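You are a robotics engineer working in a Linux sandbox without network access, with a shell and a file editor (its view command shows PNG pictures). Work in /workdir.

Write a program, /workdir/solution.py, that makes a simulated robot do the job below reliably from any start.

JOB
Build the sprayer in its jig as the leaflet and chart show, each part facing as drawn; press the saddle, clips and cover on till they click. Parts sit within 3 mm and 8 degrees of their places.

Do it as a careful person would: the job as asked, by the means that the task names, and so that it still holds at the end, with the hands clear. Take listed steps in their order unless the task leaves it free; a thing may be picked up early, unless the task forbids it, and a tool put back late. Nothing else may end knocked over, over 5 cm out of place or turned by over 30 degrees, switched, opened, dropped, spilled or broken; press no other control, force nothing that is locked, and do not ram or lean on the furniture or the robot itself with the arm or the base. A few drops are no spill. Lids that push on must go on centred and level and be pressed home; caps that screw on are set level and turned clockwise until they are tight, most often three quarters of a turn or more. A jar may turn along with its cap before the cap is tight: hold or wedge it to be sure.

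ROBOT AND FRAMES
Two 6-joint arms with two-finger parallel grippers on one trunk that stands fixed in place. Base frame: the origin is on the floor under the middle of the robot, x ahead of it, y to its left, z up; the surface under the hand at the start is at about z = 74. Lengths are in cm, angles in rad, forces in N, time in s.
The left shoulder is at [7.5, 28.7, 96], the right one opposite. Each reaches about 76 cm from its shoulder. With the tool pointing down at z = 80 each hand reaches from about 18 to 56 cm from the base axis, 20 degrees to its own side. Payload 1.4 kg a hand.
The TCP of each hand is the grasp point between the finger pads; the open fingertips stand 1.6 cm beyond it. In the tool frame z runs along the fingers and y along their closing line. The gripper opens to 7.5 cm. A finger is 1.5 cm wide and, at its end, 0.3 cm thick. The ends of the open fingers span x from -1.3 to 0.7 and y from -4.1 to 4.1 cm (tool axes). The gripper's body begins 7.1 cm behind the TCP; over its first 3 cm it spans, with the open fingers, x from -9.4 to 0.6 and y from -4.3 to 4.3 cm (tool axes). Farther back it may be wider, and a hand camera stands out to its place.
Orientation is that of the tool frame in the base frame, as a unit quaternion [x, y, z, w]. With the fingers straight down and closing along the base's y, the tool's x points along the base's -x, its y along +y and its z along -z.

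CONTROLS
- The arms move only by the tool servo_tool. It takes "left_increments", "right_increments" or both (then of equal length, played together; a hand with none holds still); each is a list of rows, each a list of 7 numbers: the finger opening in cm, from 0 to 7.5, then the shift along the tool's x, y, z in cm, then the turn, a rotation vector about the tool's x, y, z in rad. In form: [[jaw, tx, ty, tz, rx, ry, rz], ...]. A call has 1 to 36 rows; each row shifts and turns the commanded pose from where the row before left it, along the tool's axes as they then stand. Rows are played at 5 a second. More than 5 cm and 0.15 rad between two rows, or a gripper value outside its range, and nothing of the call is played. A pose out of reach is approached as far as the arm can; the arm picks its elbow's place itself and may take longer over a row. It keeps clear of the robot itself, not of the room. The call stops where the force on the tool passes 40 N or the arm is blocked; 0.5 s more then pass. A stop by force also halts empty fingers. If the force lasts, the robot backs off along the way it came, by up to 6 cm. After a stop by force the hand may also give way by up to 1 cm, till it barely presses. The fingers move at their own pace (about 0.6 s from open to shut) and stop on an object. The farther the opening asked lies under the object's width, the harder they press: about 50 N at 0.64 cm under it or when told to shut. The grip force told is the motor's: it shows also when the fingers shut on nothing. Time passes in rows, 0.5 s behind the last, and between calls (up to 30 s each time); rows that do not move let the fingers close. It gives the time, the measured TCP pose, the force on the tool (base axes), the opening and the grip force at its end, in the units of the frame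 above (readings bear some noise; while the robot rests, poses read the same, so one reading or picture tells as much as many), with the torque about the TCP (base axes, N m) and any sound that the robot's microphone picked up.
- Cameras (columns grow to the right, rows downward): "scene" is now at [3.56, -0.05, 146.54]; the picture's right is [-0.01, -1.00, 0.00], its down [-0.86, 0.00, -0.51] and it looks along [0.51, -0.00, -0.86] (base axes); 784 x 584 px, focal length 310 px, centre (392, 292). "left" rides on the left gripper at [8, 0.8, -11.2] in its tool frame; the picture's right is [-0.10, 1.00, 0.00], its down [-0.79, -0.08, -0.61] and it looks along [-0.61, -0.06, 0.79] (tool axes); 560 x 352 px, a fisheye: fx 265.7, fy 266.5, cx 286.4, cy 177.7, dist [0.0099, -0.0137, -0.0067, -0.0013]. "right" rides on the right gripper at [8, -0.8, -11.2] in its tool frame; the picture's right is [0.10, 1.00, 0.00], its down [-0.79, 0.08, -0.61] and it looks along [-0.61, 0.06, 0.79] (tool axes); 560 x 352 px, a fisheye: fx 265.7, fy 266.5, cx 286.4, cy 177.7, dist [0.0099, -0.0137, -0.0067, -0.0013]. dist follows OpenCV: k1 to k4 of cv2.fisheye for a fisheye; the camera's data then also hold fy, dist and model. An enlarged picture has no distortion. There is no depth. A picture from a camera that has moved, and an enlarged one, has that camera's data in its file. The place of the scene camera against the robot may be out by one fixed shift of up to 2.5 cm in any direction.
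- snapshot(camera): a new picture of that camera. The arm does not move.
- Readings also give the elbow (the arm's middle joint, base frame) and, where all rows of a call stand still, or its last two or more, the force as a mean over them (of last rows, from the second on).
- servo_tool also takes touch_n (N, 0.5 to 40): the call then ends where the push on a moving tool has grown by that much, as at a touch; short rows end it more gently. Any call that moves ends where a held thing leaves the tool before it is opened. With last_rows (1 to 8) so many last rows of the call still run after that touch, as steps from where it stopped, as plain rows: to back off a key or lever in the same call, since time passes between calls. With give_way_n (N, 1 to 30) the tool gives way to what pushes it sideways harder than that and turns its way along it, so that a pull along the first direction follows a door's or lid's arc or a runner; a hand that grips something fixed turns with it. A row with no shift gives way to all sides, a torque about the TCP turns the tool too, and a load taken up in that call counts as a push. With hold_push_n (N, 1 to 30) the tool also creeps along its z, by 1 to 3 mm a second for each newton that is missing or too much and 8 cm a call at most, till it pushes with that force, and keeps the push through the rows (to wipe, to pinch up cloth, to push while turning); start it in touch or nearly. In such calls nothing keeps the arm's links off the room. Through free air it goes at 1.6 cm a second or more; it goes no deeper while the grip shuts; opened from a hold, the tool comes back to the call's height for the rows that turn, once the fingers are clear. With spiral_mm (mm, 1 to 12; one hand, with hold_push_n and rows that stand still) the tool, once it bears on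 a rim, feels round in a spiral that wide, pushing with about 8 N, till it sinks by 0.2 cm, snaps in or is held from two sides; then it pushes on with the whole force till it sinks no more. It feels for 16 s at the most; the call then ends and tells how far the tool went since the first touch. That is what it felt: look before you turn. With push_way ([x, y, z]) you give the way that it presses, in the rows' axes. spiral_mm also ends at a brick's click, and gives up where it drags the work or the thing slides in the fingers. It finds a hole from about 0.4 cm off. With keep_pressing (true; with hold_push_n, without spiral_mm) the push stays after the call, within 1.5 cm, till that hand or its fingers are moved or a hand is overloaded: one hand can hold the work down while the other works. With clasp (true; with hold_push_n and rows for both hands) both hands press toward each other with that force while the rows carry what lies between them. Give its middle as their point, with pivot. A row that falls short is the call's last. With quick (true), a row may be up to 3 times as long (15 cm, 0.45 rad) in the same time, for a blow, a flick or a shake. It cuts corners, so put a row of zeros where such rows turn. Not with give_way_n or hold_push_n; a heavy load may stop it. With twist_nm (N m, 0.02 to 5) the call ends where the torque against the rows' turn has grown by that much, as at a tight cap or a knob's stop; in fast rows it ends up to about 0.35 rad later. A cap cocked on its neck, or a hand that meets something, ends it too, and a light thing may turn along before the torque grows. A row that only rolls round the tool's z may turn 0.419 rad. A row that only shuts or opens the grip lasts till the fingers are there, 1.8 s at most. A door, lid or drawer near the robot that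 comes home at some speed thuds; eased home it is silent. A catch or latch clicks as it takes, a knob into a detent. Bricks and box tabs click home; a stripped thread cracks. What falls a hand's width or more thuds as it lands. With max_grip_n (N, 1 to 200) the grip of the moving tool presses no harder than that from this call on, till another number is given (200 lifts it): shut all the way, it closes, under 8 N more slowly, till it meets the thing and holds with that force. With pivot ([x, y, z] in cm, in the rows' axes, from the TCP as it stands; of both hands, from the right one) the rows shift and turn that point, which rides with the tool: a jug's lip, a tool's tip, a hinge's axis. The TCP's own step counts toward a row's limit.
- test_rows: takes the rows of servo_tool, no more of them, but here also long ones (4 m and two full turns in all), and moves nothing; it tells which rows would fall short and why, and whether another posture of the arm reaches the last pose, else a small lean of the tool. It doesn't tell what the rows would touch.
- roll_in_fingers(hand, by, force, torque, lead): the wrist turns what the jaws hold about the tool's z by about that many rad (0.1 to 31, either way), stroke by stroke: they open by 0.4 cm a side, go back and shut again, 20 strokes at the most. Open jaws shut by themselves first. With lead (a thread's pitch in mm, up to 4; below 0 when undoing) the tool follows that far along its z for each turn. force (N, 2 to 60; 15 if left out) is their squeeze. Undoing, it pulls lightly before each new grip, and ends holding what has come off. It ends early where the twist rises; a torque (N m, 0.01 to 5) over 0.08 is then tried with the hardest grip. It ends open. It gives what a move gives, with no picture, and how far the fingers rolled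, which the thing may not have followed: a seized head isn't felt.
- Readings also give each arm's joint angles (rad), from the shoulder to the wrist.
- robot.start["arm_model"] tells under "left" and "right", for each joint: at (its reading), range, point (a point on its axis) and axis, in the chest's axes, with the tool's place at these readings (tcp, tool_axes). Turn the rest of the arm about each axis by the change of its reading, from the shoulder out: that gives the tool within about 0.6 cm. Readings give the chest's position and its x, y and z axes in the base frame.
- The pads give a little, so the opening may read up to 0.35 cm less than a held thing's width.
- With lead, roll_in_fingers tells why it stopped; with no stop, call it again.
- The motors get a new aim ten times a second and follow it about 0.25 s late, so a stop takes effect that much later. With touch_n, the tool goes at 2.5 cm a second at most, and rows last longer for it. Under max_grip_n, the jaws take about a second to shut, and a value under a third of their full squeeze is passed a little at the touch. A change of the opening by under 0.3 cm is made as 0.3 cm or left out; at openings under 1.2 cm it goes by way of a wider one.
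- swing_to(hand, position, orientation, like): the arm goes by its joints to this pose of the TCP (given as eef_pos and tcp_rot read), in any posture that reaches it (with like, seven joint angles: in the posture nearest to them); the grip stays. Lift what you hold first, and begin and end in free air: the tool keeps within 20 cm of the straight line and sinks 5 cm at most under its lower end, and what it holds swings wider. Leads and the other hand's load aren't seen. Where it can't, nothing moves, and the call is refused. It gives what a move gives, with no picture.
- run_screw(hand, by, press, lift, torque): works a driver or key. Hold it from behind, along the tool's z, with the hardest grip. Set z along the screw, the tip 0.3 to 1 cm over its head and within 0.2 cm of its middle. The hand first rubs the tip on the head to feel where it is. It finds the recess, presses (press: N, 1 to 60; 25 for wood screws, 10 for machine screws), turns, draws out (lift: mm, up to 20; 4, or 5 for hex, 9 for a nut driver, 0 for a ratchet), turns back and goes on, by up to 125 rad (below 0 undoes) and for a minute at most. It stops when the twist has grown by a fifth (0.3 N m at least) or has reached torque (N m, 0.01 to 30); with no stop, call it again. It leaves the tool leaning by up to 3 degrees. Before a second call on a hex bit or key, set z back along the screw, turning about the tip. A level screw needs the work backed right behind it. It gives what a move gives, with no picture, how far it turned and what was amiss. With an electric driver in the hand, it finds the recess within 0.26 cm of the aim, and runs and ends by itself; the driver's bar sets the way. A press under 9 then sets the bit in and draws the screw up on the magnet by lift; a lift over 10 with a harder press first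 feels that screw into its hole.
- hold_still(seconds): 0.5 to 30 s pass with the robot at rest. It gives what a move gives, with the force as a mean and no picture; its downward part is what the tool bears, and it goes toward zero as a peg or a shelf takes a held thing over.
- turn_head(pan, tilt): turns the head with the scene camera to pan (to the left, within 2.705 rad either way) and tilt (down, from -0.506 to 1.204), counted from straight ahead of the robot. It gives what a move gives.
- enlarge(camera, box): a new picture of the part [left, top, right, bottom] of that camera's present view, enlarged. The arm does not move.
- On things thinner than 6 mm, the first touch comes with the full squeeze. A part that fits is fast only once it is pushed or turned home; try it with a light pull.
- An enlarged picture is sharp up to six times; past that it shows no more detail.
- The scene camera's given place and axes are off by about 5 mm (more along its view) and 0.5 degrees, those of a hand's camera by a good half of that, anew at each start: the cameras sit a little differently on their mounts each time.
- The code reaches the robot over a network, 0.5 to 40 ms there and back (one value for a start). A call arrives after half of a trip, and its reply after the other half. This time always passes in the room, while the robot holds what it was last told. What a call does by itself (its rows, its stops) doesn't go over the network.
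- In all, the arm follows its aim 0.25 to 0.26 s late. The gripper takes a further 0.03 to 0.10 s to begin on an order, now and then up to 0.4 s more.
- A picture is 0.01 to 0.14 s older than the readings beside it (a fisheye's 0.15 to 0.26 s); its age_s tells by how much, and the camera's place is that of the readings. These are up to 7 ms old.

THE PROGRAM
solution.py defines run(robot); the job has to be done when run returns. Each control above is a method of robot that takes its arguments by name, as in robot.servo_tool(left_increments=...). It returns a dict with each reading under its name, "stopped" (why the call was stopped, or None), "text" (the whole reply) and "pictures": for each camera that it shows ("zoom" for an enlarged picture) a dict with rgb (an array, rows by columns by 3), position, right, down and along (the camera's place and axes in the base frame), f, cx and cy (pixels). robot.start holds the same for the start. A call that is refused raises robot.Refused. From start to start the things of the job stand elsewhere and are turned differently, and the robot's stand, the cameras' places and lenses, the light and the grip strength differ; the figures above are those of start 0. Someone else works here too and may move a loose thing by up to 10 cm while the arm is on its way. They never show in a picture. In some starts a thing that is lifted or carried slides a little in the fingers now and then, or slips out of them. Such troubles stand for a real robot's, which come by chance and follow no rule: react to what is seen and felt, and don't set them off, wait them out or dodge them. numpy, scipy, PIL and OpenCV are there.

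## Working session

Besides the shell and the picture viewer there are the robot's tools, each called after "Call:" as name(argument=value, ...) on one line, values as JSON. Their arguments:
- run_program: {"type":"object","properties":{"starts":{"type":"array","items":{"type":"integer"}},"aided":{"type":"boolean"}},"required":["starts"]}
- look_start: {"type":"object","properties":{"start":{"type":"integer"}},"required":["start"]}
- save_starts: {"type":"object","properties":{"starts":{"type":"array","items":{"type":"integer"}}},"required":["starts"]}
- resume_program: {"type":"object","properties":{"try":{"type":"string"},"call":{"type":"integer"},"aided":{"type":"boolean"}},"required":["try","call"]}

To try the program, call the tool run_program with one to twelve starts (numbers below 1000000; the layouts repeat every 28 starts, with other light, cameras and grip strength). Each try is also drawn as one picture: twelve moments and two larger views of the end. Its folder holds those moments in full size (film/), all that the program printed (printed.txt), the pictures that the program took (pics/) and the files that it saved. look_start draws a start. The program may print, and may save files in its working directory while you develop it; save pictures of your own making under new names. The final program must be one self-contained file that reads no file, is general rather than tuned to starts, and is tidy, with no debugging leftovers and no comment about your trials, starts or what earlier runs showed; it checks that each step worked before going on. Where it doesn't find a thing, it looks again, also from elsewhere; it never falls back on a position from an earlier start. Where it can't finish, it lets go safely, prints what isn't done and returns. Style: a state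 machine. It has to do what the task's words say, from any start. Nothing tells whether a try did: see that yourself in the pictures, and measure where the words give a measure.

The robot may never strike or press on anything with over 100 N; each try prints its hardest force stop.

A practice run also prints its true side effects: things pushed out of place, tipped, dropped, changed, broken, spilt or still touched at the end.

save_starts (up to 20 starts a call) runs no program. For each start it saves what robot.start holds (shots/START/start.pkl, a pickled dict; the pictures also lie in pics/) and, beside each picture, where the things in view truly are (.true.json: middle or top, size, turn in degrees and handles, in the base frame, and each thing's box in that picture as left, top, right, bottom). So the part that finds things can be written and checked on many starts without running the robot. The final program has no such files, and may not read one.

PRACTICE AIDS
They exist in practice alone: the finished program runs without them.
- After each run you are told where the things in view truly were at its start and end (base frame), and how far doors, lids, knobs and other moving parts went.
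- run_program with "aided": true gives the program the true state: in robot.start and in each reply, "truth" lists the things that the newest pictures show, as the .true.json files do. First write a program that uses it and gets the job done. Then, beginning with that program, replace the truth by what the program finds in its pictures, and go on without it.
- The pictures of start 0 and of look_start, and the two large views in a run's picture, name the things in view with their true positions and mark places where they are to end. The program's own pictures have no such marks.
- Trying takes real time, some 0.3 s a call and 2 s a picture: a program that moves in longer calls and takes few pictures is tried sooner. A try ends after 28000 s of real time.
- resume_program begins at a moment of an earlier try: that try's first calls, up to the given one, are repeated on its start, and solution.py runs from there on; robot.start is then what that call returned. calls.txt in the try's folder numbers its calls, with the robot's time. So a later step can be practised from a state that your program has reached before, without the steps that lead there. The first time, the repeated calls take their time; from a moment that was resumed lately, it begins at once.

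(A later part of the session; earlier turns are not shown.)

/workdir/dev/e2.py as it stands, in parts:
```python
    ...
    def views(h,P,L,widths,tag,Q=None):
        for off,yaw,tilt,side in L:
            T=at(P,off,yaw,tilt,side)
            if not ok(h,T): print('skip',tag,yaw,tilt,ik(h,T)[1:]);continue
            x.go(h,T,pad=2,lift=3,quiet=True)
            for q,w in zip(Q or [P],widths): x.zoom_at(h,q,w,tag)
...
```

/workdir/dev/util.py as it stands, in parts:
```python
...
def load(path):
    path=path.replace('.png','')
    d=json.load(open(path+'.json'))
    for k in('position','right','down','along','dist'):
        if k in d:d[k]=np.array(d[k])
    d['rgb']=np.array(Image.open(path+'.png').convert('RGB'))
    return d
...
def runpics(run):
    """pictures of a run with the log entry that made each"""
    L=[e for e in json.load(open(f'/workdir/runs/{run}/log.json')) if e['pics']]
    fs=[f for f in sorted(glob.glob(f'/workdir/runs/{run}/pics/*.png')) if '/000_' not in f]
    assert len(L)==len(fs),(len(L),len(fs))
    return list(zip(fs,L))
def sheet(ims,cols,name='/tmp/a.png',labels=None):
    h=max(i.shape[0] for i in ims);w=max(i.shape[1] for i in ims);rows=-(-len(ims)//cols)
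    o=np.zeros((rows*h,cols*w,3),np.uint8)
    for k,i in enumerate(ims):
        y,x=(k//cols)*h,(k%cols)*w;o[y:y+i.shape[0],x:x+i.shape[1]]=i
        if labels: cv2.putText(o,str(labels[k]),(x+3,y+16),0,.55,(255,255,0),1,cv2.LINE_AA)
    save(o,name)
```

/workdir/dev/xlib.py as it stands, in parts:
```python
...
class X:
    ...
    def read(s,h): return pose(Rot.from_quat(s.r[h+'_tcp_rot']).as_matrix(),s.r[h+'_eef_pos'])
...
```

View /tmp/a.png

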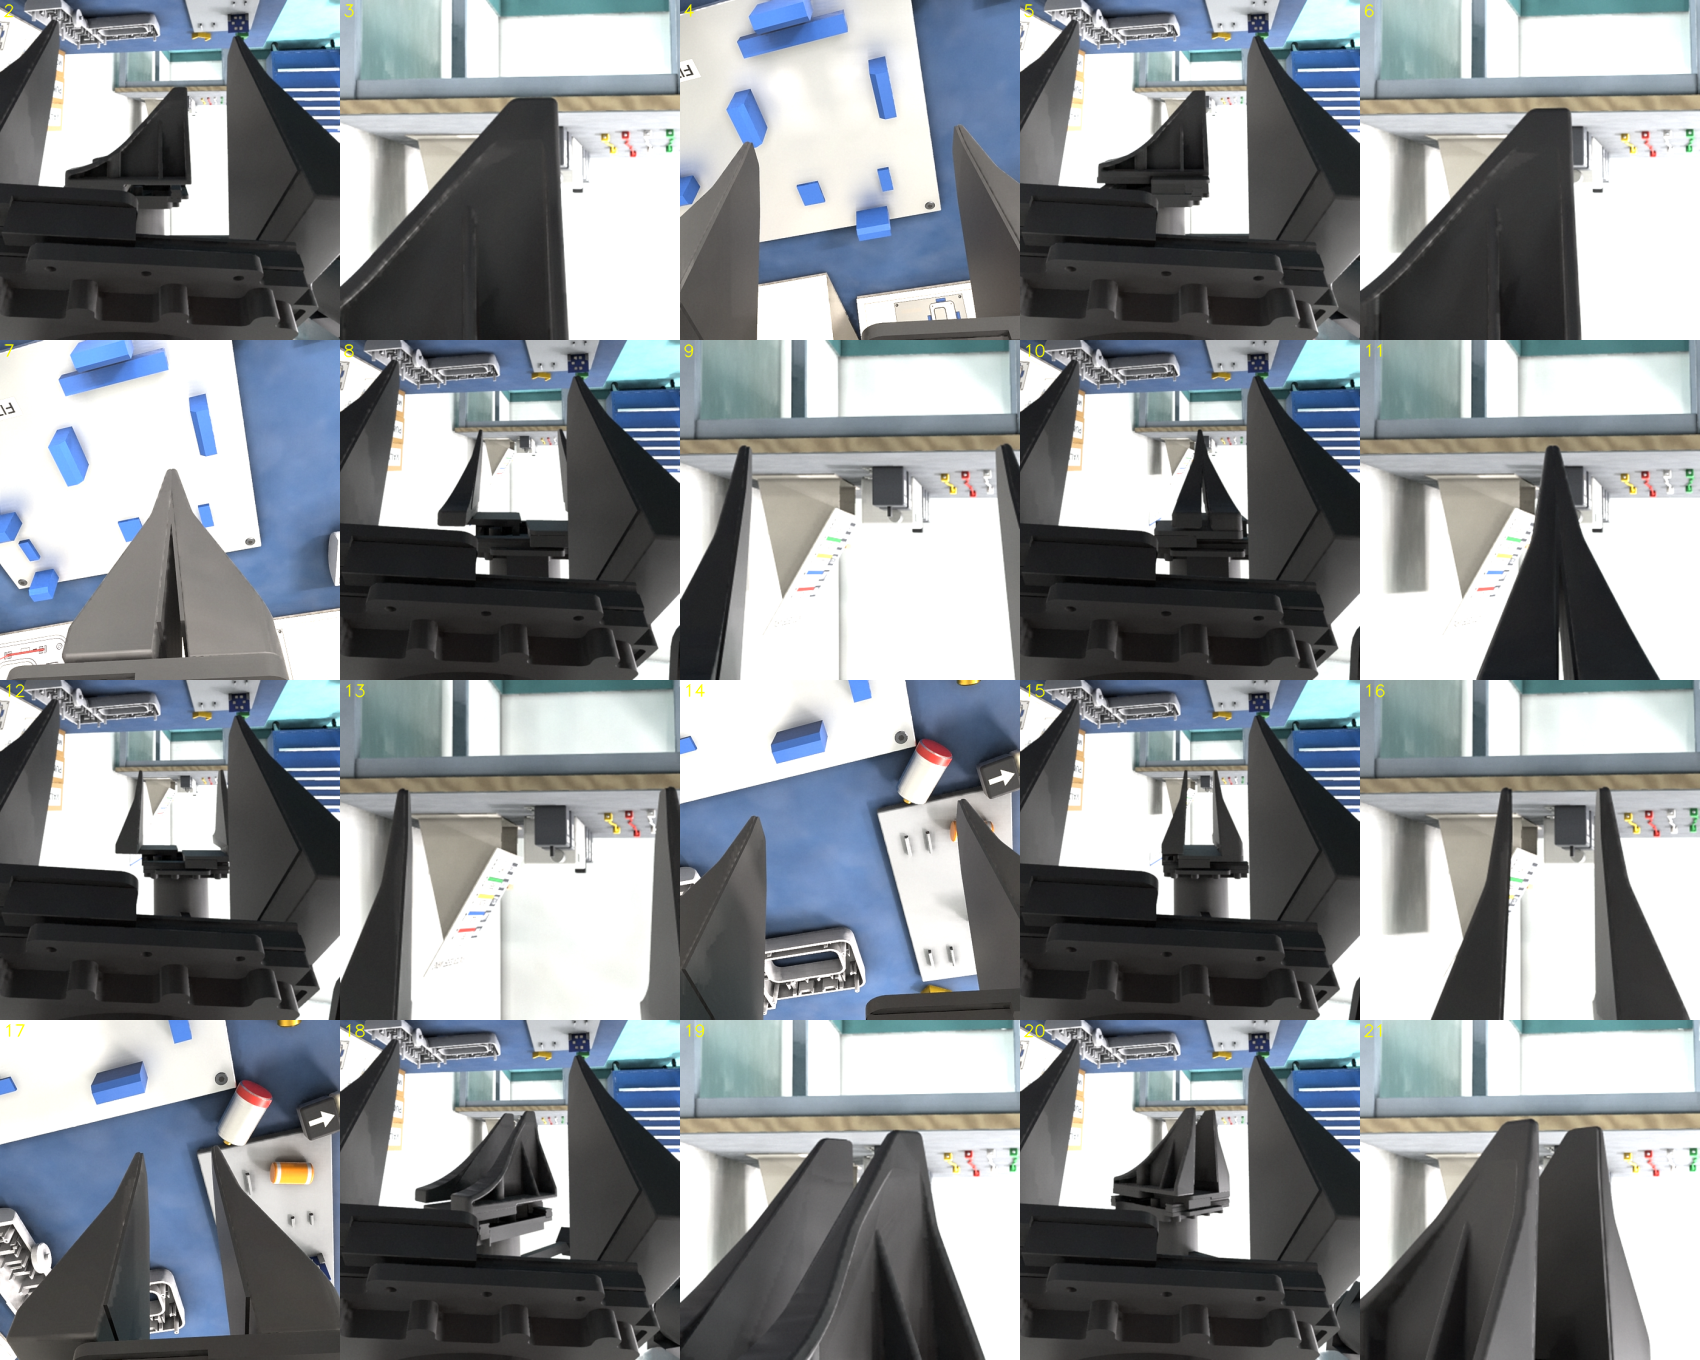

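```bash
mkdir -p /workdir/src; cd /workdir/src; cat > a_math.py <<'EOF'
"""Builds the mist sprayer in its jig with two arms.

The parts, the jig and the grippers are described by small solid models. Every pose is
measured by fitting these models to the edges in the cameras' pictures. A state machine
takes the leaflet's steps in order: find, plan, pick, (turn over), seat, press, check.
Lengths are in cm, angles in rad, forces in N.
"""
import itertools
import math
from collections import namedtuple

import cv2
import numpy as np
from scipy.spatial.transform import Rotation

# ---------------------------------------------------------------- rigid motions

EX, EY, EZ = np.eye(3)
DEG = math.pi / 180


def pose(rot=None, at=None):
    T = np.eye(4)
    if rot is not None:
        T[:3, :3] = rot
    if at is not None:
        T[:3, 3] = at
    return T


def inv(T):
    return pose(T[:3, :3].T, -T[:3, :3].T @ T[:3, 3])


def apply(T, points):
    return np.asarray(points) @ T[:3, :3].T + T[:3, 3]


def shifted(T, by):
    return pose(T[:3, :3], T[:3, 3] + by)


def norm(v):
    return float(np.linalg.norm(v))


def unit(v):
    v = np.asarray(v, float)
    return v / (np.linalg.norm(v, axis=-1, keepdims=True) + 1e-12)


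def rx(a):
    c, s = math.cos(a), math.sin(a)
    return np.array([[1, 0, 0], [0, c, -s], [0, s, c]])


def ry(a):
    c, s = math.cos(a), math.sin(a)
    return np.array([[c, 0, s], [0, 1, 0], [-s, 0, c]])


def rz(a):
    c, s = math.cos(a), math.sin(a)
    return np.array([[c, -s, 0], [s, c, 0], [0, 0, 1]])


def turn(vector):
    return cv2.Rodrigues(np.asarray(vector, float))[0]


def rotvec(rot):
    return Rotation.from_matrix(rot[:3, :3]).as_rotvec()


def angle_between(a, b):
    return math.acos(max(-1.0, min(1.0, float(unit(a) @ unit(b)))))


def aligning(a, b):
    """The smallest rotation that takes direction a to direction b."""
    axis = np.cross(a, b)
    if norm(axis) < 1e-9:
        axis = np.cross(a, EX if abs(unit(a)[0]) < 0.9 else EY)
    return turn(unit(axis) * angle_between(a, b))


def moved(T, twist, pivot):
    """T after a turn twist[3:] about the pivot and a shift twist[:3]."""
    rot = turn(twist[3:])
    return pose(rot, pivot - rot @ pivot + twist[:3]) @ T


def twist_between(A, B, pivot):
    """The twist about the pivot that moves A to B."""
    D = B @ inv(A)
    return np.r_[apply(D, pivot) - pivot, rotvec(D)]


def blend(A, B, f):
    return moved(A, f * twist_between(A, B, A[:3, 3]), A[:3, 3])


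def spread(shift, rot, axes=None):
    """Information matrix of a pose known to within these standard deviations."""
    info = np.diag(1 / np.r_[np.ones(3) * shift, np.ones(3) * rot] ** 2)
    if axes is None:
        return info
    B = np.kron(np.eye(2), axes[:3, :3])
    return B @ info @ B.T


EOF
cat > b_solid.py <<'EOF'
# ---------------------------------------------------------------- solids

PAINTS = ['any', 'grey', 'silver', 'white', 'cream', 'black', 'red', 'orange', 'brass', 'yellow',
          'green', 'teal', 'blue', 'navy', 'purple', 'table', 'hand']
PAINT = {name: i for i, name in enumerate(PAINTS)}


class Piece:
    """A convex solid between two rings of corners; its edges are rounded by bevel."""

    def __init__(self, ring0, ring1, paint, bevel=0.0, sharp=True):
        a, b = np.asarray(ring0, float), np.asarray(ring1, float)
        n = len(a)
        self.corners = np.vstack([a, b])
        self.paint, self.bevel, self.sharp = PAINT[paint], bevel, sharp
        self.middle = self.corners.mean(0)
        self.radius = np.linalg.norm(self.corners - self.middle, axis=1).max()
        i = np.arange(n)
        j = (i + 1) % n
        caps = [np.cross(r - r.mean(0), r[j] - r.mean(0)).sum(0) for r in (a, b)]
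        normals = unit(np.vstack([np.cross(b[j] - a, b - a[j]), caps]))
        on_face = np.vstack([(a + a[j] + b + b[j]) / 4, a.mean(0), b.mean(0)])
        normals *= np.sign(((on_face - self.middle) * normals).sum(1))[:, None]
        self.normals, self.offsets = normals, (on_face * normals).sum(1)
        self.ends = np.r_[np.c_[i, j], np.c_[i, j] + n, np.c_[i, i + n]]
        self.faces = np.r_[np.c_[i, np.full(n, n)], np.c_[i, np.full(n, n + 1)], np.c_[i, (i - 1) % n]]


def ring(outline, axis, level):
    outline = np.asarray(outline, float)
    return np.insert(outline, axis, level, axis=1)


def prism(outline, axis, lo, hi, paint, bevel=0.0, sharp=True):
    """The outline, given in the two other coordinates, drawn out along an axis."""
    return Piece(ring(outline, axis, lo), ring(outline, axis, hi), paint, bevel, sharp)


def rectangle(u, v):
    return [(u[0], v[0]), (u[1], v[0]), (u[1], v[1]), (u[0], v[1])]


def box(x, y, z, paint, bevel=0.0, sharp=True):
    return prism(rectangle(x, y), 2, z[0], z[1], paint, bevel, sharp)


def circle(radius, at=(0, 0), sides=24):
    a = (np.arange(sides) + 0.5) * 2 * np.pi / sides
    return np.c_[np.cos(a), np.sin(a)] * radius * (1 + 3.3 / sides ** 2) + at


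def rod(radius, axis, lo, hi, paint, at=(0, 0), bevel=0.0, sides=24):
    return prism(circle(radius, at, sides), axis, lo, hi, paint, bevel)


def about(middle, half):
    return middle - half, middle + half


class Solid:
    """A rigid set of convex pieces."""

    def __init__(self, pieces):
        self.pieces = pieces
        self.corners = np.vstack([p.corners for p in pieces])
        self.lo, self.hi = self.corners.min(0), self.corners.max(0)
        self.middle = (self.lo + self.hi) / 2
        self.radius = np.linalg.norm(self.corners - self.middle, axis=1).max()
        self.middles = np.array([p.middle for p in pieces])
        self.radii = np.array([p.radius for p in pieces])
        self.paints = np.array([p.paint for p in pieces])
        self.piece_lo = np.array([p.corners.min(0) for p in pieces])
        self.piece_hi = np.array([p.corners.max(0) for p in pieces])
        self.edges = np.vstack([p.corners[p.ends] for p in pieces])
        self.edge_normals = np.vstack([p.normals[p.faces] for p in pieces])
        self.edge_piece = np.concatenate([np.full(len(p.ends), i) for i, p in enumerate(pieces)])
        self.edge_bevel = np.array([p.bevel for p in pieces])[self.edge_piece]
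        self.edge_sharp = np.array([p.sharp for p in pieces])[self.edge_piece]
        self.edge_smooth = (self.edge_normals[:, 0] * self.edge_normals[:, 1]).sum(1) > 0.85

    def cast(self, T, origin, rays, hits):
        """Lowers hits (distance, paint, normal) where unit rays meet this solid sooner."""
        o = apply(inv(T), origin)
        local = rays @ T[:3, :3]
        to = self.middles - o
        reach = np.sqrt(np.maximum((to ** 2).sum(1) - self.radii ** 2, 0))
        reach[reach == 0] = -1e9
        near = to @ local.T > reach[:, None]
        for k in np.flatnonzero(near.any(1)):
            piece, rows = self.pieces[k], np.flatnonzero(near[k])
            slope = local[rows] @ piece.normals.T
            t = (piece.offsets - piece.normals @ o) / np.where(np.abs(slope) < 1e-12, 1e-12, slope)
            entering = np.where(slope < 0, t, -1e9)
            enter, leave = entering.max(1), np.where(slope >= 0, t, 1e9).min(1)
            met = (enter < leave) & (enter > 0) & (enter < hits[0][rows])
            rows = rows[met]
            hits[0][rows], hits[1][rows] = enter[met], piece.paint
            hits[2][rows] = piece.normals[entering[met].argmax(1)] @ T[:3, :3].T

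    def clearance(self, points, cap):
        """Distance of local points from this solid, negative inside, at most cap."""
        out = np.full(len(points), float(cap))
        rows = np.flatnonzero(((points > self.lo - cap) & (points < self.hi + cap)).all(1))
        if not len(rows):
            return out
        points = points[rows]
        near = ((self.piece_hi > points.min(0) - cap) & (self.piece_lo < points.max(0) + cap)).all(1)
        best = out[rows]
        for k in np.flatnonzero(near):
            piece = self.pieces[k]
            best = np.minimum(best, (points @ piece.normals.T - piece.offsets).max(1))
        out[rows] = best
        return out


def cast(things, origin, rays):
    """Distance, paint and normal of what each ray meets first among (solid, pose) pairs."""
    hits = np.full(len(rays), 1e6), np.zeros(len(rays), int), np.zeros((len(rays), 3))
    for solid, T in things:
        solid.cast(T, origin, rays, hits)
    return hits


EOF
cd ../dev; python3 -c "
from util import *
P=runpics('007_start17')
k=[16,18,19,20,21,67,68,69]
sheet([load(P[i][0])['rgb'] for i in k[:6]],3,labels=k)
"
```

```text
(no output)
```

View /tmp/a.png

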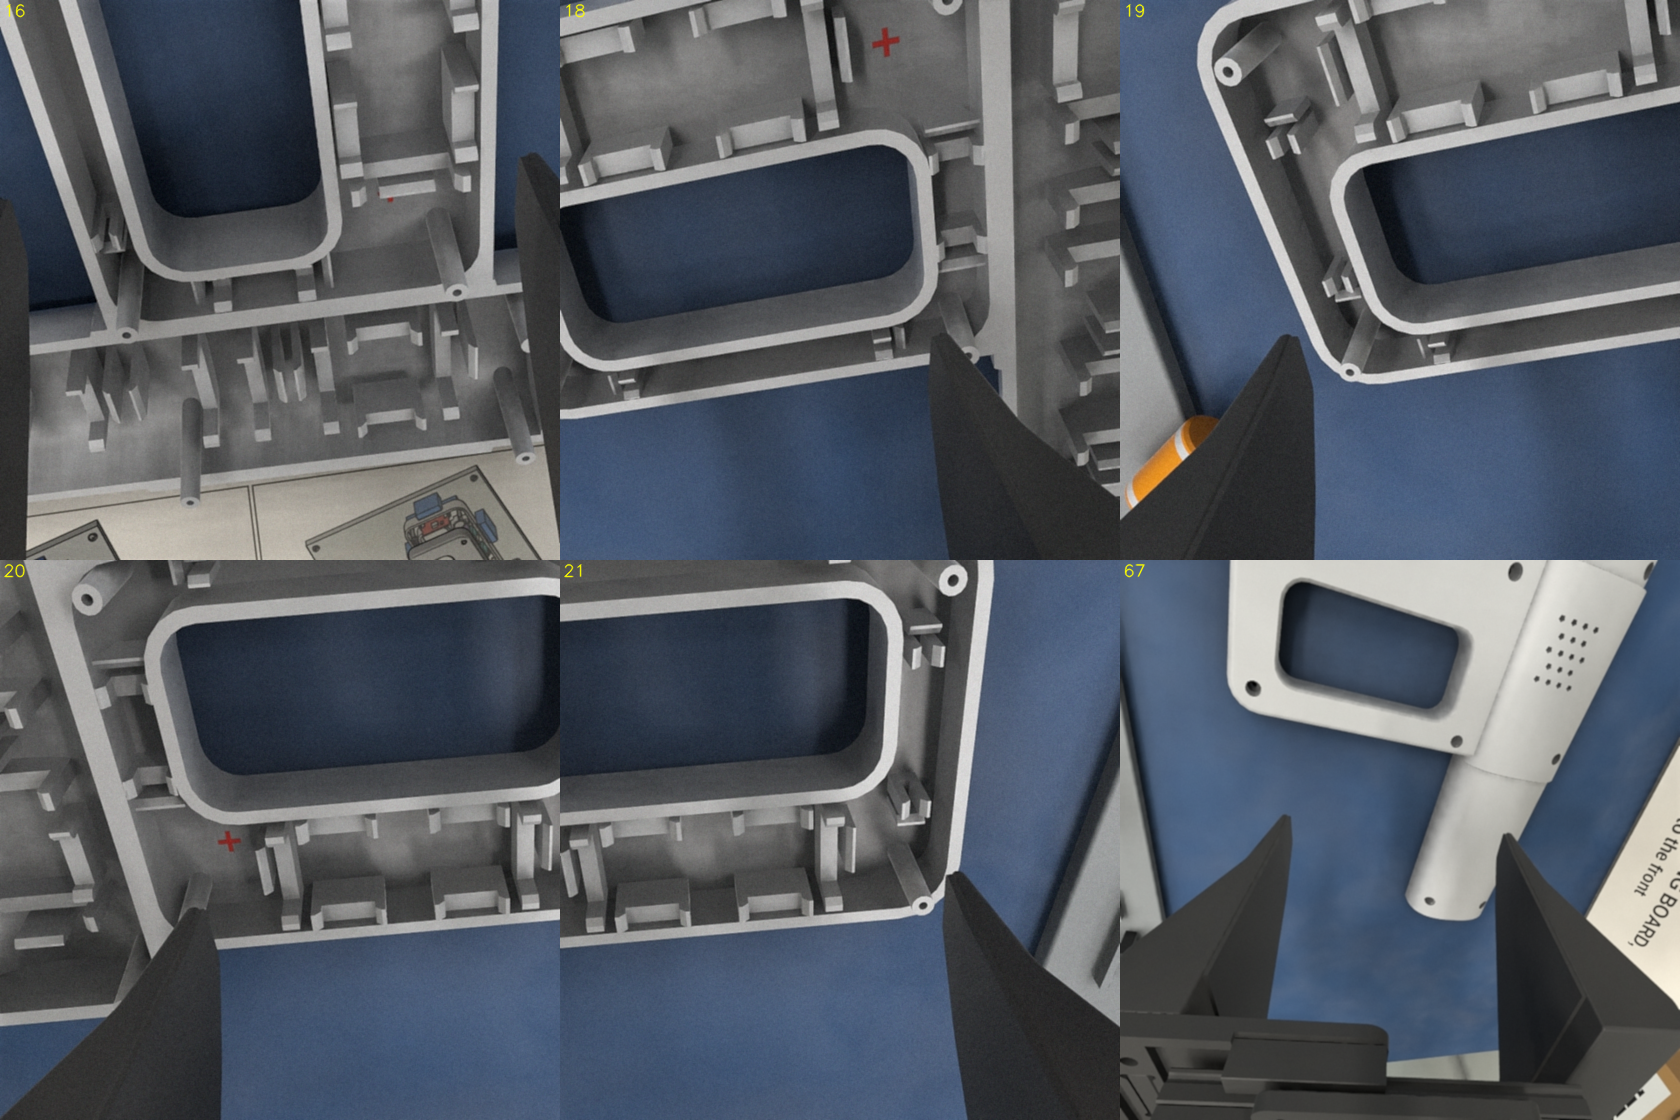

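```bash
cd /workdir/src; cat > c_fit.py <<'EOF'
# ---------------------------------------------------------------- pictures and model fitting

# Colour of each paint as (log red/green, log blue/green) once grey is balanced, and its tolerance.
HUES = {'red': (1.35, -0.05, 0.30), 'orange': (0.52, -1.0, 0.26), 'brass': (0.26, -1.15, 0.26),
        'yellow': (0.22, -1.2, 0.22), 'green': (-0.80, -0.65, 0.30), 'teal': (-1.0, -0.04, 0.30),
        'blue': (-0.55, 0.56, 0.26), 'navy': (-0.30, 0.72, 0.24), 'purple': (0.31, 0.62, 0.26),
        'table': (-0.36, 0.37, 0.26)}


def chroma(colours):
    c = np.log(np.maximum(colours, 0) + 0.025)
    return c[..., 0] - c[..., 1], c[..., 2] - c[..., 1]


def likeness(colours, paint):
    """How well balanced colours, scaled to a table brightness of 0.3, fit a paint (0 to 1)."""
    name = PAINTS[paint]
    u, v = chroma(colours)
    strength = np.hypot(u, v)
    if name in HUES:
        u0, v0, tolerance = HUES[name]
        off = np.arctan2(u * v0 - v * u0, u * u0 + v * v0)
        share = strength / math.hypot(u0, v0)
        return np.exp(-0.5 * (off / tolerance) ** 2) * np.clip((share - 0.2) / 0.25, 0, 1)
    if name == 'any':
        return np.ones(u.shape, np.float32)
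    light = colours.mean(-1)
    plain = np.exp(-0.5 * (strength / (0.45 if name == 'silver' else 0.25)) ** 2)
    if name in ('black', 'hand'):
        return plain * np.clip((0.46 - light) / 0.2, 0, 1)
    if name in ('white', 'cream'):
        return plain * np.clip((light - 0.2) / 0.15, 0, 1)
    return plain


class View:
    """An undistorted picture, colour balanced, with its camera's pose."""

    def __init__(self, picture, gain=(1, 1, 1)):
        axes = np.stack([picture[k] for k in ('right', 'down', 'along')], 1)
        u, _, v = np.linalg.svd(axes)
        self.T = pose(u @ v, picture['position'])
        self.f, self.centre = picture['f'], np.array([picture['cx'], picture['cy']]) - 0.5
        self.rgb = picture['rgb'].astype(np.float32) * (np.float32(gain) / 255)
        self.size = np.array(self.rgb.shape[1::-1])
        self.blurred = {}
        self.others = []

    def smooth(self, sigma):
        if sigma not in self.blurred:
            self.blurred[sigma] = cv2.GaussianBlur(self.rgb, (0, 0), sigma)
        return self.blurred[sigma]

    def project(self, points):
        c = apply(inv(self.T), points)
        return self.centre + self.f * c[..., :2] / np.maximum(c[..., 2:], 1e-3)

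    def rays(self, pixels):
        d = (np.asarray(pixels, float) - self.centre) / self.f
        return unit(np.concatenate([d, np.ones(d.shape[:-1] + (1,))], -1)) @ self.T[:3, :3].T

    def on_level(self, pixels, z):
        rays, eye = self.rays(pixels), self.T[:3, 3]
        return eye + rays * ((z - eye[2]) / rays[..., 2:])

    def scale(self, point):
        """Pixels per cm at a point."""
        return self.f / max(1.0, (point - self.T[:3, 3]) @ self.T[:3, 2])

    def shows(self, pixels, margin=3):
        return ((pixels > margin) & (pixels < self.size - 1 - margin)).all(-1)

    def colours(self, pixels, sigma=0.6):
        flat = pixels.reshape(len(pixels), -1, 2).astype(np.float32)
        out = cv2.remap(self.smooth(sigma), flat[..., 0], flat[..., 1], cv2.INTER_LINEAR,
                        borderMode=cv2.BORDER_REPLICATE)
        return out.reshape(pixels.shape[:-1] + (3,))


Edges = namedtuple('Edges', 'points pixels normals paints contrast weights index along')


def visible_edges(solid, T, view, step=5.0, most=900):
    """Points on the solid's edges that the view should show, with what lies on both sides."""
    eye = view.T[:3, 3]
    ends, normals = apply(T, solid.edges), solid.edge_normals @ T[:3, :3].T
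    facing = (normals * (eye - ends.mean(1))[:, None]).sum(2) > 0
    outline = facing[:, 0] ^ facing[:, 1]
    ahead = ((ends - eye) @ view.T[:3, 2] > 1.5).all(1)
    flat = view.project(ends)
    inside = ((flat.max(1) > 0) & (flat.min(1) < view.size)).all(1)
    crease = facing.all(1) & ~solid.edge_smooth & (solid.edge_bevel < 0.12)
    index = np.flatnonzero((outline | crease) & ahead & inside & solid.edge_sharp)
    length = np.minimum(np.linalg.norm(flat[index, 1] - flat[index, 0], axis=1), 900)
    step = max(step, length.sum() / (3 * most))
    counts = np.diff(np.floor(np.r_[0, np.cumsum(length / step)]).astype(int))
    first = np.repeat(np.cumsum(counts) - counts, counts)
    along = (np.arange(counts.sum()) - first + 0.5) / np.repeat(counts, counts)
    index = np.repeat(index, counts)
    run = ends[index, 1] - ends[index, 0]
    sharp = ends[index, 0] + along[:, None] * run
    pixels = view.project(sharp)
    tangent = unit(view.project(sharp + 0.01 * unit(run)) - pixels)
    across = np.c_[tangent[:, 1], -tangent[:, 0]]
    pair = normals[index]
    outward = unit(np.cross(run, sharp - eye))
    outward *= np.where((outward * pair.sum(1)).sum(1) < 0, -1, 1)[:, None]
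    outward = np.where(outline[index, None], outward, unit(pair.sum(1)))
    core = pair.sum(1) / np.maximum(1 + (pair[:, 0] * pair[:, 1]).sum(1), 0.3)[:, None]
    points = sharp + solid.edge_bevel[index, None] * (outward - core)
    rounded = solid.edge_bevel[index] / np.linalg.norm(run, axis=1)
    keep = view.shows(pixels) & ((np.minimum(along, 1 - along) > rounded) | (rounded > 0.15))
    rows = np.flatnonzero(keep)
    n = len(rows)
    probes = np.vstack([pixels[rows] + s * across[rows] for s in (0, -1.3, 1.3)])
    depth, paint, normal = cast([(solid, T)] + view.others, eye, view.rays(probes))
    depth, paint, normal = depth.reshape(3, n), paint.reshape(3, n), normal.reshape(3, n, 3)
    distance = np.linalg.norm(sharp[rows] - eye, axis=1)
    differs = (paint[1] != paint[2]) | ((normal[1] * normal[2]).sum(1) < 0.85) | (
        np.abs(depth[1] - depth[2]) > 0.7)
    hand = (paint[1:] == PAINT['hand']) & (depth[1:] < distance) & (solid.paints[0] != PAINT['hand'])
    seen = (depth[0] > distance - 0.04) & differs & ~hand.any(0)
    height = eye[2] + depth[1:] * view.rays(pixels[rows])[:, 2]
    contrast = normal[2, :, 2] - normal[1, :, 2] + np.clip(0.5 * (height[1] - height[0]), -0.6, 0.6)
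    contrast = np.where(paint[1] == paint[2], contrast, 0)
    weights = np.where(paint[1] == paint[2], np.clip(np.abs(contrast), 0.15, 0.8), 1.0)
    chosen = np.flatnonzero(seen)
    if len(chosen) > most:
        chosen = chosen[np.linspace(0, len(chosen) - 1, most).astype(int)]
    rows = rows[chosen]
    return Edges(points[rows], view.project(points[rows]), across[rows], paint[1:, chosen].T,
                 contrast[chosen], weights[chosen], index[rows], along[rows])


def edge_evidence(view, edges, reach):
    """Offsets across each edge point at which the picture has a fitting edge, and their strength."""
    stride = max(1.0, reach / 14)
    offsets = np.arange(-reach - 2 * stride, reach + 2.1 * stride, stride)
    tangent = np.c_[-edges.normals[:, 1], edges.normals[:, 0]]
    line = edges.pixels[:, None] + offsets[:, None] * edges.normals[:, None]
    sigma = 0.6 * round(stride)
    colours = sum(view.colours(line + s * tangent[:, None], sigma) for s in (-1.5, 0, 1.5)) / 3
    change = colours[:, 2:] - colours[:, :-2]
    slope = np.linalg.norm(change, axis=2)
    left, mid, right = slope[:, :-2], slope[:, 1:-1], slope[:, 2:]
    peak = (mid >= left) & (mid > right)
    places = offsets[2:-2] + stride * peak * 0.5 * (left - right) / np.minimum(left - 2 * mid + right, -1e-6)
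    floor = 0.025 + 0.09 * colours[:, 2:-2].mean(2)
    strength = peak * mid ** 2 / (mid ** 2 + floor ** 2)
    sides = colours[:, :-4], colours[:, 4:]
    for side in (0, 1):
        for paint in set(edges.paints[:, side]) - {PAINT['any']}:
            rows = np.flatnonzero(edges.paints[:, side] == paint)
            strength[rows] *= 0.1 + 0.9 * likeness(sides[side][rows], paint)
            if PAINTS[paint] in HUES or PAINTS[paint] == 'black':
                rows = rows[edges.paints[rows, 1 - side] == PAINT['any']]
                strength[rows] *= 1 - 0.7 * likeness(sides[1 - side][rows], paint)
    brighter = np.sign(change[:, 1:-1].sum(2))
    wrong = brighter * edges.contrast[:, None] < -0.25
    return places, np.where(wrong, 0.25, 1) * strength * view.shows(line[:, 2:-2], 1)


def edge_jacobian(view, edges, pivot):
    """Pixels that each edge point moves across its edge for a twist about the pivot."""
    c = apply(inv(view.T), edges.points)
    n = edges.normals
    pull = np.c_[n, -(n * c[:, :2]).sum(1) / c[:, 2]] * (view.f / c[:, 2:]) @ view.T[:3, :3].T
    return np.c_[pull, np.cross(edges.points - pivot, pull)]


def matched(places, strength, expected, sigma):
    """Soft choice among each point's candidates: the weight of the match and its offset."""
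    share = strength * np.exp(-0.5 * ((places - expected[:, None]) / sigma) ** 2)
    total = share.sum(1)
    return total / (total + 0.12), (share * places).sum(1) / (total + 1e-9), total


def best_shift(view, edges, reach):
    """The shift of the picture, within reach pixels, that lays most edge points on edges."""
    stride = max(1, round(reach / 22))
    rows = np.linspace(0, len(edges.pixels) - 1, min(350, len(edges.pixels))).astype(int)
    part = Edges(*(a[rows] for a in edges))
    grid = np.arange(-reach, reach + 0.1, stride)
    shifts = np.stack(np.meshgrid(grid, grid), -1).reshape(-1, 2)
    gap = 0.8 * stride + 0.8
    score = np.zeros(len(shifts))
    for paints in {tuple(p) for p in part.paints}:
        k = np.flatnonzero((part.paints == paints).all(1))
        at = part.pixels[k, None] + shifts
        a, b = (view.colours(at + s * part.normals[k, None], 0.6 * stride) for s in (-gap, gap))
        slope = ((a - b) ** 2).sum(2)
        fit = slope / (slope + (0.04 + 0.07 * (a + b).mean(2)) ** 2)
        fit *= (0.1 + 0.9 * likeness(a, paints[0])) * (0.1 + 0.9 * likeness(b, paints[1]))
        fit *= np.where(np.sign((b - a).sum(2)) * part.contrast[k, None] < -0.25, 0.25, 1)
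        score += part.weights[k] @ np.where(view.shows(at, 0), fit, 0.15)
    score *= 1 - 0.15 * (shifts ** 2).sum(1) / reach ** 2
    return shifts[score.argmax()]


Fit = namedtuple('Fit', 'T info score count')


def fit_pose(solid, T, views, info, reach=0.4, pivot=None, search=0.0, mean=None, most=900):
    """The solid's pose that best fits the views.

    info is the information matrix, about the pivot, of the expected pose (mean, else T).
    reach and search are how far, in cm, edges are looked for and the whole is shifted first.
    """
    mean = T if mean is None else mean
    pivot = apply(T, solid.middle) if pivot is None else pivot
    if search:
        view = views[0]
        edges = visible_edges(solid, T, view, most=most)
        if len(edges.pixels) > 8:
            scale = view.scale(edges.points.mean(0))
            shift = best_shift(view, edges, search * scale) / scale
            T = shifted(T, view.T[:3, :2] @ shift)
    total, score, count = info, 0.0, 0
    for span in (reach, reach / 2, reach / 4, 0):
        sets = []
        for view in views:
            edges = visible_edges(solid, T, view, most=most)
            if len(edges.pixels):
                pixels = max(3.0, span * view.scale(edges.points.mean(0)))
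                sets.append((edges.weights, edge_jacobian(view, edges, pivot), pixels,
                             *edge_evidence(view, edges, pixels)))
        if not sets:
            return Fit(T, info, 0.0, 0)
        off = twist_between(mean, T, pivot)
        twist = np.zeros(6)
        for share in (0.6, 0.5, 0.42, 0.35, 0.3, 0.27, 0.27):
            total, pull, hit, count = info.copy(), -info @ off, 0.0, 0.0
            for weights, J, pixels, places, strength in sets:
                sigma = max(0.8, share * pixels)
                sure, offset, _ = matched(places, strength, J @ twist, sigma)
                w = weights * sure / (4 * sigma ** 2) * min(1, 200 / len(J))
                total += J.T @ (w[:, None] * J)
                pull += J.T @ (w * offset)
                hit += weights @ np.minimum(1, 1.6 * matched(places, strength, J @ twist, 1.3)[2])
                count += weights.sum()
            twist = np.linalg.solve(total, pull)
        T, score = moved(T, twist, pivot), hit / count
    return Fit(T, total, score, count)


EOF
cd ../dev; cat > lib.py <<'EOF'
import glob as _g
for _f in sorted(_g.glob('/workdir/src/[a-z]_*.py')):
    exec(compile(open(_f).read(),_f,'exec'))
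from util import load,save,sheet,runpics
import json,pickle,time
np.set_printoptions(precision=3,suppress=True,linewidth=170)
def draw(view,things,k=1,col=(255,0,0),img=None,gain=1):
    im=cv2.resize(np.clip(view.rgb*255*gain,0,255).astype(np.uint8),None,fx=k,fy=k,interpolation=cv2.INTER_CUBIC) if img is None else img
    for s,T in things:
        e=visible_edges(s,T,view,step=2.5/k,most=9000)
        for p in e.pixels:
            u,v=np.round((p+.5)*k-.5).astype(int)
            if 0<=u<im.shape[1] and 0<=v<im.shape[0]: im[v,u]=col
    return im
def bundle(build,par,free,obs,reaches=(.3,.2,.12,.08,.05,.04),psig=.3,verbose=True,others=None):
    """obs: list of [view,T,info,Tmean]; refines poses and model parameters"""
    p0=dict(par);free=list(free);m=len(free)
    for reach in reaches:
        S=build(par);dE=np.stack([(build({**par,k:par[k]+1e-3}).edges-S.edges)/1e-3 for k in free]) if m else np.zeros((0,)+S.edges.shape)
        sets=[]
        for o in obs:
            v,T=o[0],o[1];e=visible_edges(S,T,v,step=3,most=2500)
            if len(e.pixels)<5: sets.append(None);continue
            piv=apply(T,S.middle);J=edge_jacobian(v,e,piv)
            d=dE[:,e.index,0]*(1-e.along[:,None])+dE[:,e.index,1]*e.along[:,None]
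            Jp=np.einsum('knj,nj->nk',d@T[:3,:3].T,J[:,:3])
            px=max(3,reach*v.scale(e.points.mean(0)))
            sets.append((e,np.c_[J,Jp],px,piv,*edge_evidence(v,e,px)))
        n=6*len(obs)+m;x=np.zeros(n)
        for share in (.6,.5,.42,.35,.3,.27,.27):
            H=np.eye(n)*1e-6;g=np.zeros(n);sc=[]
            H[n-m:,n-m:]+=np.eye(m)/psig**2;g[n-m:]-=np.array([par[k]-p0[k] for k in free])/psig**2
            for i,s in enumerate(sets):
                if s is None: sc.append(0);continue
                e,J,px,piv,pl,st=s;ix=np.r_[6*i:6*i+6,n-m:n];sg=max(.8,share*px)
                su,of,tot=matched(pl,st,J@x[ix],sg);w=e.weights*su/(4*sg*sg)
                H[np.ix_(ix,ix)]+=J.T@(w[:,None]*J);g[ix]+=J.T@(w*of)
                H[6*i:6*i+6,6*i:6*i+6]+=obs[i][2];g[6*i:6*i+6]-=obs[i][2]@twist_between(obs[i][3],obs[i][1],piv)
                sc.append(e.weights@np.minimum(1,1.6*matched(pl,st,J@x[ix],1.3)[2])/e.weights.sum())
            x=np.linalg.solve(H,g)
        for i,s in enumerate(sets):
            if s: obs[i][1]=moved(obs[i][1],x[6*i:6*i+6],s[3])
        for k,dx in zip(free,x[n-m:]): par[k]+=dx
    sd=np.sqrt(np.diag(np.linalg.inv(H)))[n-m:]
    if verbose:
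        print('scores',np.round(sc,2));print(', '.join('%s=%.3f%s'%(k,par[k],'' if s<.02 else '(%.2f)'%s) for k,s in zip(free,sd)))
    return par
def autogain(rgb):
    c=cv2.blur(rgb,(5,5))[::4,::4].reshape(-1,3).astype(np.float32)/255
    u,v=chroma(c);m=(v-u>.4)&(v-u<1.0)&(np.abs(u+v)<.3)
    if m.sum()<50: return np.ones(3)
    return np.ones(3)*np.clip(.3/np.median(c[m].mean(1)),.6,1.5)
def V(f):
    p=load(f);return View(p,autogain(p['rgb']))
EOF
cat > m_shell.py <<'EOF'
from lib import *
def rounded(x,y,r,n=4):
    pts=[]
    for k,(cx,cy) in enumerate([(x[1]-r,y[1]-r),(x[0]+r,y[1]-r),(x[0]+r,y[0]+r),(x[1]-r,y[0]+r)]):
        for i in range(n+1):
            a=(k+i/n)*np.pi/2;pts.append((cx+r*math.cos(a),cy+r*math.sin(a)))
    return np.array(pts)
def wall(outer,inner,z):
    n=len(outer)
    return [prism([outer[i],outer[(i+1)%n],inner[(i+1)%n],inner[i]],2,z[0],z[1],'grey') for i in range(n)]
def guide(axis,mid,half,t,span,floor,top,cw,ch):
    """pair of chamfered walls facing each other across axis"""
    out=[]
    for s in(-1,1):
        a=mid+s*half
        out.append(prism([(a,floor),(a+s*t,floor),(a+s*t,top),(a+s*cw,top),(a,top-ch)],1-axis,span[0],span[1],'grey'))
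    return out
SH=dict(bo=3.0,bi=2.72,bo2=3.25,e0=11.1,e1=10.7,s0=-.2,s1=9.4,hx=-9.25,hy0=.25,hy1=9.35,hr=1.5,w=.3,wx0=-7.25,wx1=1.25,wy0=1.75,wy1=5.75,wr=1.0,hf=-1.9,hb=-2.2,pt=.5,pr=.28,
 p1x=8.1,p1y=10.0,p2x=3.85,p3x=7.93,p3y=1.22,p4x=8.0,p4y=-9.78,p5x=3.95,p6x=2.0,p6y=8.35,p7y=.95,p8x=-8.15,p8y=8.35,p9y=1.35,ky=-6.0,kr=1.5,kx0=2.1,kx1=2.85,kz=0.,
 t=.3,cw=.18,ch=.3,rw=.2,st=.2,scw=.12,sw=.6,
 m1=8.3,m2=5.12,mh=1.35,mb=-1.3,mt=-.1,mc=6.72,ml=2.15,ms=-.5,
 u1=3.27,u2=1.87,uh=1.35,ub=-1.3,ut=-.1,uc=2.07,ul=1.8,us=-.5,
 f1=-1.17,f2=-3.37,fh=.95,fb=-.9,ft=-.1,fc=-2.27,fl=1.65,fs=-.3,
 v1=-5.22,v2=-6.72,vh=.95,vb=-1.0,vt=-.1,vc=-5.97,vl=1.15,vs=-.3,
 j1=-9.12,jh=.85,jb=-.8,jt=-.1,jc=-9.53,jl=.85,js=-.3,
 ly=-7.92,lh=.12,lt=-.5,ll=1.73,l1=1.4,lb=-1.6,ls=-.5,lt2=.22,lsw=.35,
 cy=7.55,c1=-.37,c2=-6.17,chh=.95,cb=-.9,ct=-.1,cc=-3.27,cl=3.3,cs=-.3,
 k1=-1.76,k2=-4.77,kh=.63,ka=.95,kb=1.4,kl=-.6,kt=-.1,kt2=.25,
 sy=6.72,sh=.63,sa=1.4,sb=1.85,sl=-.8,stp=-.3,
 wx=2.17,wh=.33,wa=5.03,wb=3.07,wt=-.3,wc=4.07,wl=1.43,ws=-.3,wbb=-1.2,
 gy=.82,ga=.17,gb=-6.22,gc=-3.02,gl=3.53,gt=-.5,gs=-.5,
 rx=-8.09,ra=6.45,rb=3.05,rc=4.75,rl=2.03,rt=-.5,rs=-.5)
def shell(p):
    g=type('g',(),p);L=[];B=-2.3
    for s in(-1,1):
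        L+=[box(sorted((6+s*g.bi,6+s*g.bo)),(-g.e0,g.e0),(-.5,0),'grey'),box(sorted((6+s*g.bo,6+s*g.bo2)),(g.s0,g.s1),(-.5,0),'grey'),
            box(about(6,g.bi),sorted((s*g.e1,s*g.e0)),(-1.2,0),'grey')]
    for i in range(8):
        a,b=i*np.pi/8,(i+1)*np.pi/8
        L.append(prism([(6+r*math.cos(t),-.45-(r-1.05)*math.sin(t)) for r,t in((2.72,a),(2.98,a),(2.98,b),(2.72,b))],1,-11.1,11.1,'grey',sharp=False))
    hx,hy=(g.hx,3.05),(g.hy0,g.hy1)
    o=rounded((g.hx,2.95),hy,g.hr);o[:5]=np.c_[[1.45,2.95,2.95,2.95,2.95],g.hy1-np.array([0,0,.5,1,1.5])];o[15:]=np.c_[[2.95,2.95,2.95,2.95,1.45],g.hy0+np.array([1.5,1,.5,0,0])]
    L+=wall(o,rounded((g.hx+g.w,2.68),(g.hy0+g.w,g.hy1-g.w),g.hr-g.w),(g.hf,0))
    wi=rounded((g.wx0,g.wx1),(g.wy0,g.wy1),g.wr)
    L+=wall(rounded((g.wx0-g.w,g.wx1+g.w),(g.wy0-g.w,g.wy1+g.w),g.wr+g.w),wi,(g.hb,0))
    for x,y in[((-8.7,2.8),(5.9,9.1)),((-8.7,2.8),(.5,1.6)),((-8.9,-7.4),(1,8.5)),((1.4,2.9),(.5,9))]: L.append(box(x,y,(g.hb,g.hf),'grey',sharp=False))
    for at in[(g.p1x,g.p1y),(g.p2x,g.p1y),(g.p3x,g.p3y),(g.p4x,g.p4y),(g.p5x,g.p4y),(g.p6x,g.p6y),(g.p6x,g.p7y),(g.p8x,g.p8y),(g.p8x,g.p9y)]:
        L.append(rod(g.pr,2,-1.8,g.pt,'grey',at,sides=12))
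    L.append(rod(g.kr,0,g.kx0,g.kx1,'grey',(g.ky,g.kz),bevel=.1))
    def cradle(axis,mid,ribs,h,b,t,c,l,s,th=g.t,sw=g.sw,fl=B):
        for r in ribs:
            L.extend(guide(axis,mid,h,th,about(r,g.rw),fl,t,g.cw,g.ch))
            a=[about(mid,h),about(r,g.rw)];L.append(box(a[axis],a[1-axis],(fl,b),'grey'))
        L.extend(guide(1-axis,c,l,g.st,about(mid,sw),fl,s,g.scw,g.ch))
    cradle(0,6,(g.m1,g.m2),g.mh,g.mb,g.mt,g.mc,g.ml,g.ms)
    cradle(0,6,(g.u1,g.u2),g.uh,g.ub,g.ut,g.uc,g.ul,g.us)
    cradle(0,6,(g.f1,g.f2),g.fh,g.fb,g.ft,g.fc,g.fl,g.fs)
    cradle(0,6,(g.v1,g.v2),g.vh,g.vb,g.vt,g.vc,g.vl,g.vs)
    cradle(0,6,(g.j1,),g.jh,g.jb,g.jt,g.jc,g.jl,g.js)
    cradle(1,g.ly,(6-g.l1,6+g.l1),g.lh,g.lb,g.lt,6,g.ll,g.ls,g.lt2,g.lsw)
    cradle(1,g.cy,(g.c1,g.c2),g.chh,g.cb,g.ct,g.cc,g.cl,g.cs,fl=g.hf)
    cradle(0,g.wx,(g.wa,g.wb),g.wh,g.wbb,g.wt,g.wc,g.wl,g.ws,g.lt2,.55,g.hf)
    cradle(1,g.gy,(g.ga,g.gb),g.lh,-1.4,g.gt,g.gc,g.gl,g.gs,g.lt2,g.lsw,g.hf)
    cradle(0,g.rx,(g.ra,g.rb),g.lh,-1.4,g.rt,g.rc,g.rl,g.rs,g.lt2,g.lsw,g.hf)
    for s in(-1,1):
        for k in(g.k1,g.k2):
            y=sorted((g.cy+s*g.ka,g.cy+s*g.kb));L+=guide(0,k,g.kh,g.kt2,y,g.hf,g.kt,g.cw,g.ch)+[box(about(k,g.kh),y,(g.hf,g.kl),'grey')]
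        x=sorted((6+s*g.sa,6+s*g.sb));L+=guide(1,g.sy,g.sh,g.kt2,x,B,g.stp,g.cw,g.ch)+[box(x,about(g.sy,g.sh),(B,g.sl),'grey')]
    return Solid(L)
TABLE=Solid([box((-100,200),(-200,200),(70,74),'table',sharp=False)])
if __name__=='__main__':
    P=runpics('007_start17');S=shell(SH);print(len(S.pieces))
    T0=pose(ry(-.035),[51.4,27,76.1]);obs=[]
    for i in range(4,22):
        v=V(P[i][0]);v.others=[(TABLE,np.eye(4))];t=time.time()
        piv=apply(pose(Rotation.from_quat(P[i][1]['left_tcp_rot']).as_matrix(),P[i][1]['left_eef_pos']),[0,0,0])
        f=fit_pose(S,T0,[v],spread(1,.07),reach=.6,pivot=piv,search=1.6)
        f=fit_pose(S,f.T,[v],spread(1,.07),reach=.3,pivot=piv,mean=T0)
        tw=twist_between(T0,f.T,piv);print(i,'%.2f'%f.score,tw[:3],tw[3:]/DEG,'%.1fs'%(time.time()-t))
        obs.append([v,f.T,spread(3,.3),T0])
    pickle.dump(obs,open('/tmp/obs.pkl','wb'))
    sheet([draw(o[0],[(S,o[1])]) for o in [obs[k] for k in (0,2,6,7,14,17)]],3)
EOF
python3 m_shell.py
```

```text
163
4 0.57 [-0.083 -0.024  0.514] [-2.137 -2.231  1.979] 0.4s
5 0.63 [-0.055 -0.075  0.525] [-1.641 -2.224  2.327] 0.3s
6 0.66 [-0.412 -0.013  0.397] [-1.786 -2.2    2.255] 0.4s
7 0.58 [-0.071  0.674  0.439] [-1.208 -2.987  2.264] 0.4s
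8 0.61 [-0.434  0.095  0.347] [-1.697 -2.4    2.177] 0.4s
9 0.56 [0.007 0.694 0.461] [-1.534 -2.441  2.389] 0.4s
10 0.53 [-0.074  0.025  0.476] [-1.772 -2.147  1.911] 0.4s
11 0.67 [-0.534 -0.332  0.377] [-0.982 -2.391  2.524] 0.3s
12 0.62 [-0.051  0.421  0.615] [-1.688 -2.536  2.404] 0.4s
13 0.60 [-0.495 -0.292  0.523] [-0.617 -1.994  2.518] 0.3s
14 0.59 [-0.06   0.373  0.583] [-1.752 -2.493  2.53 ] 0.4s
15 0.56 [-0.037 -0.195  0.471] [-2.278 -2.163  2.092] 0.4s
16 0.52 [-0.104  0.101  0.158] [-1.307 -2.049  2.63 ] 0.4s
17 0.54 [0.087 0.153 0.298] [-1.511 -0.726  2.422] 0.4s
18 0.41 [-0.46   0.033  0.072] [-1.643 -1.699  2.379] 0.4s
19 0.48 [-0.465  0.03   0.109] [-1.498 -1.868  2.437] 0.4s
20 0.48 [0.182 0.51  0.178] [ 0.858 -0.562  3.13 ] 0.4s
21 0.53 [-0.058  0.503  0.157] [ 0.872 -2.13   2.571] 0.3s
```

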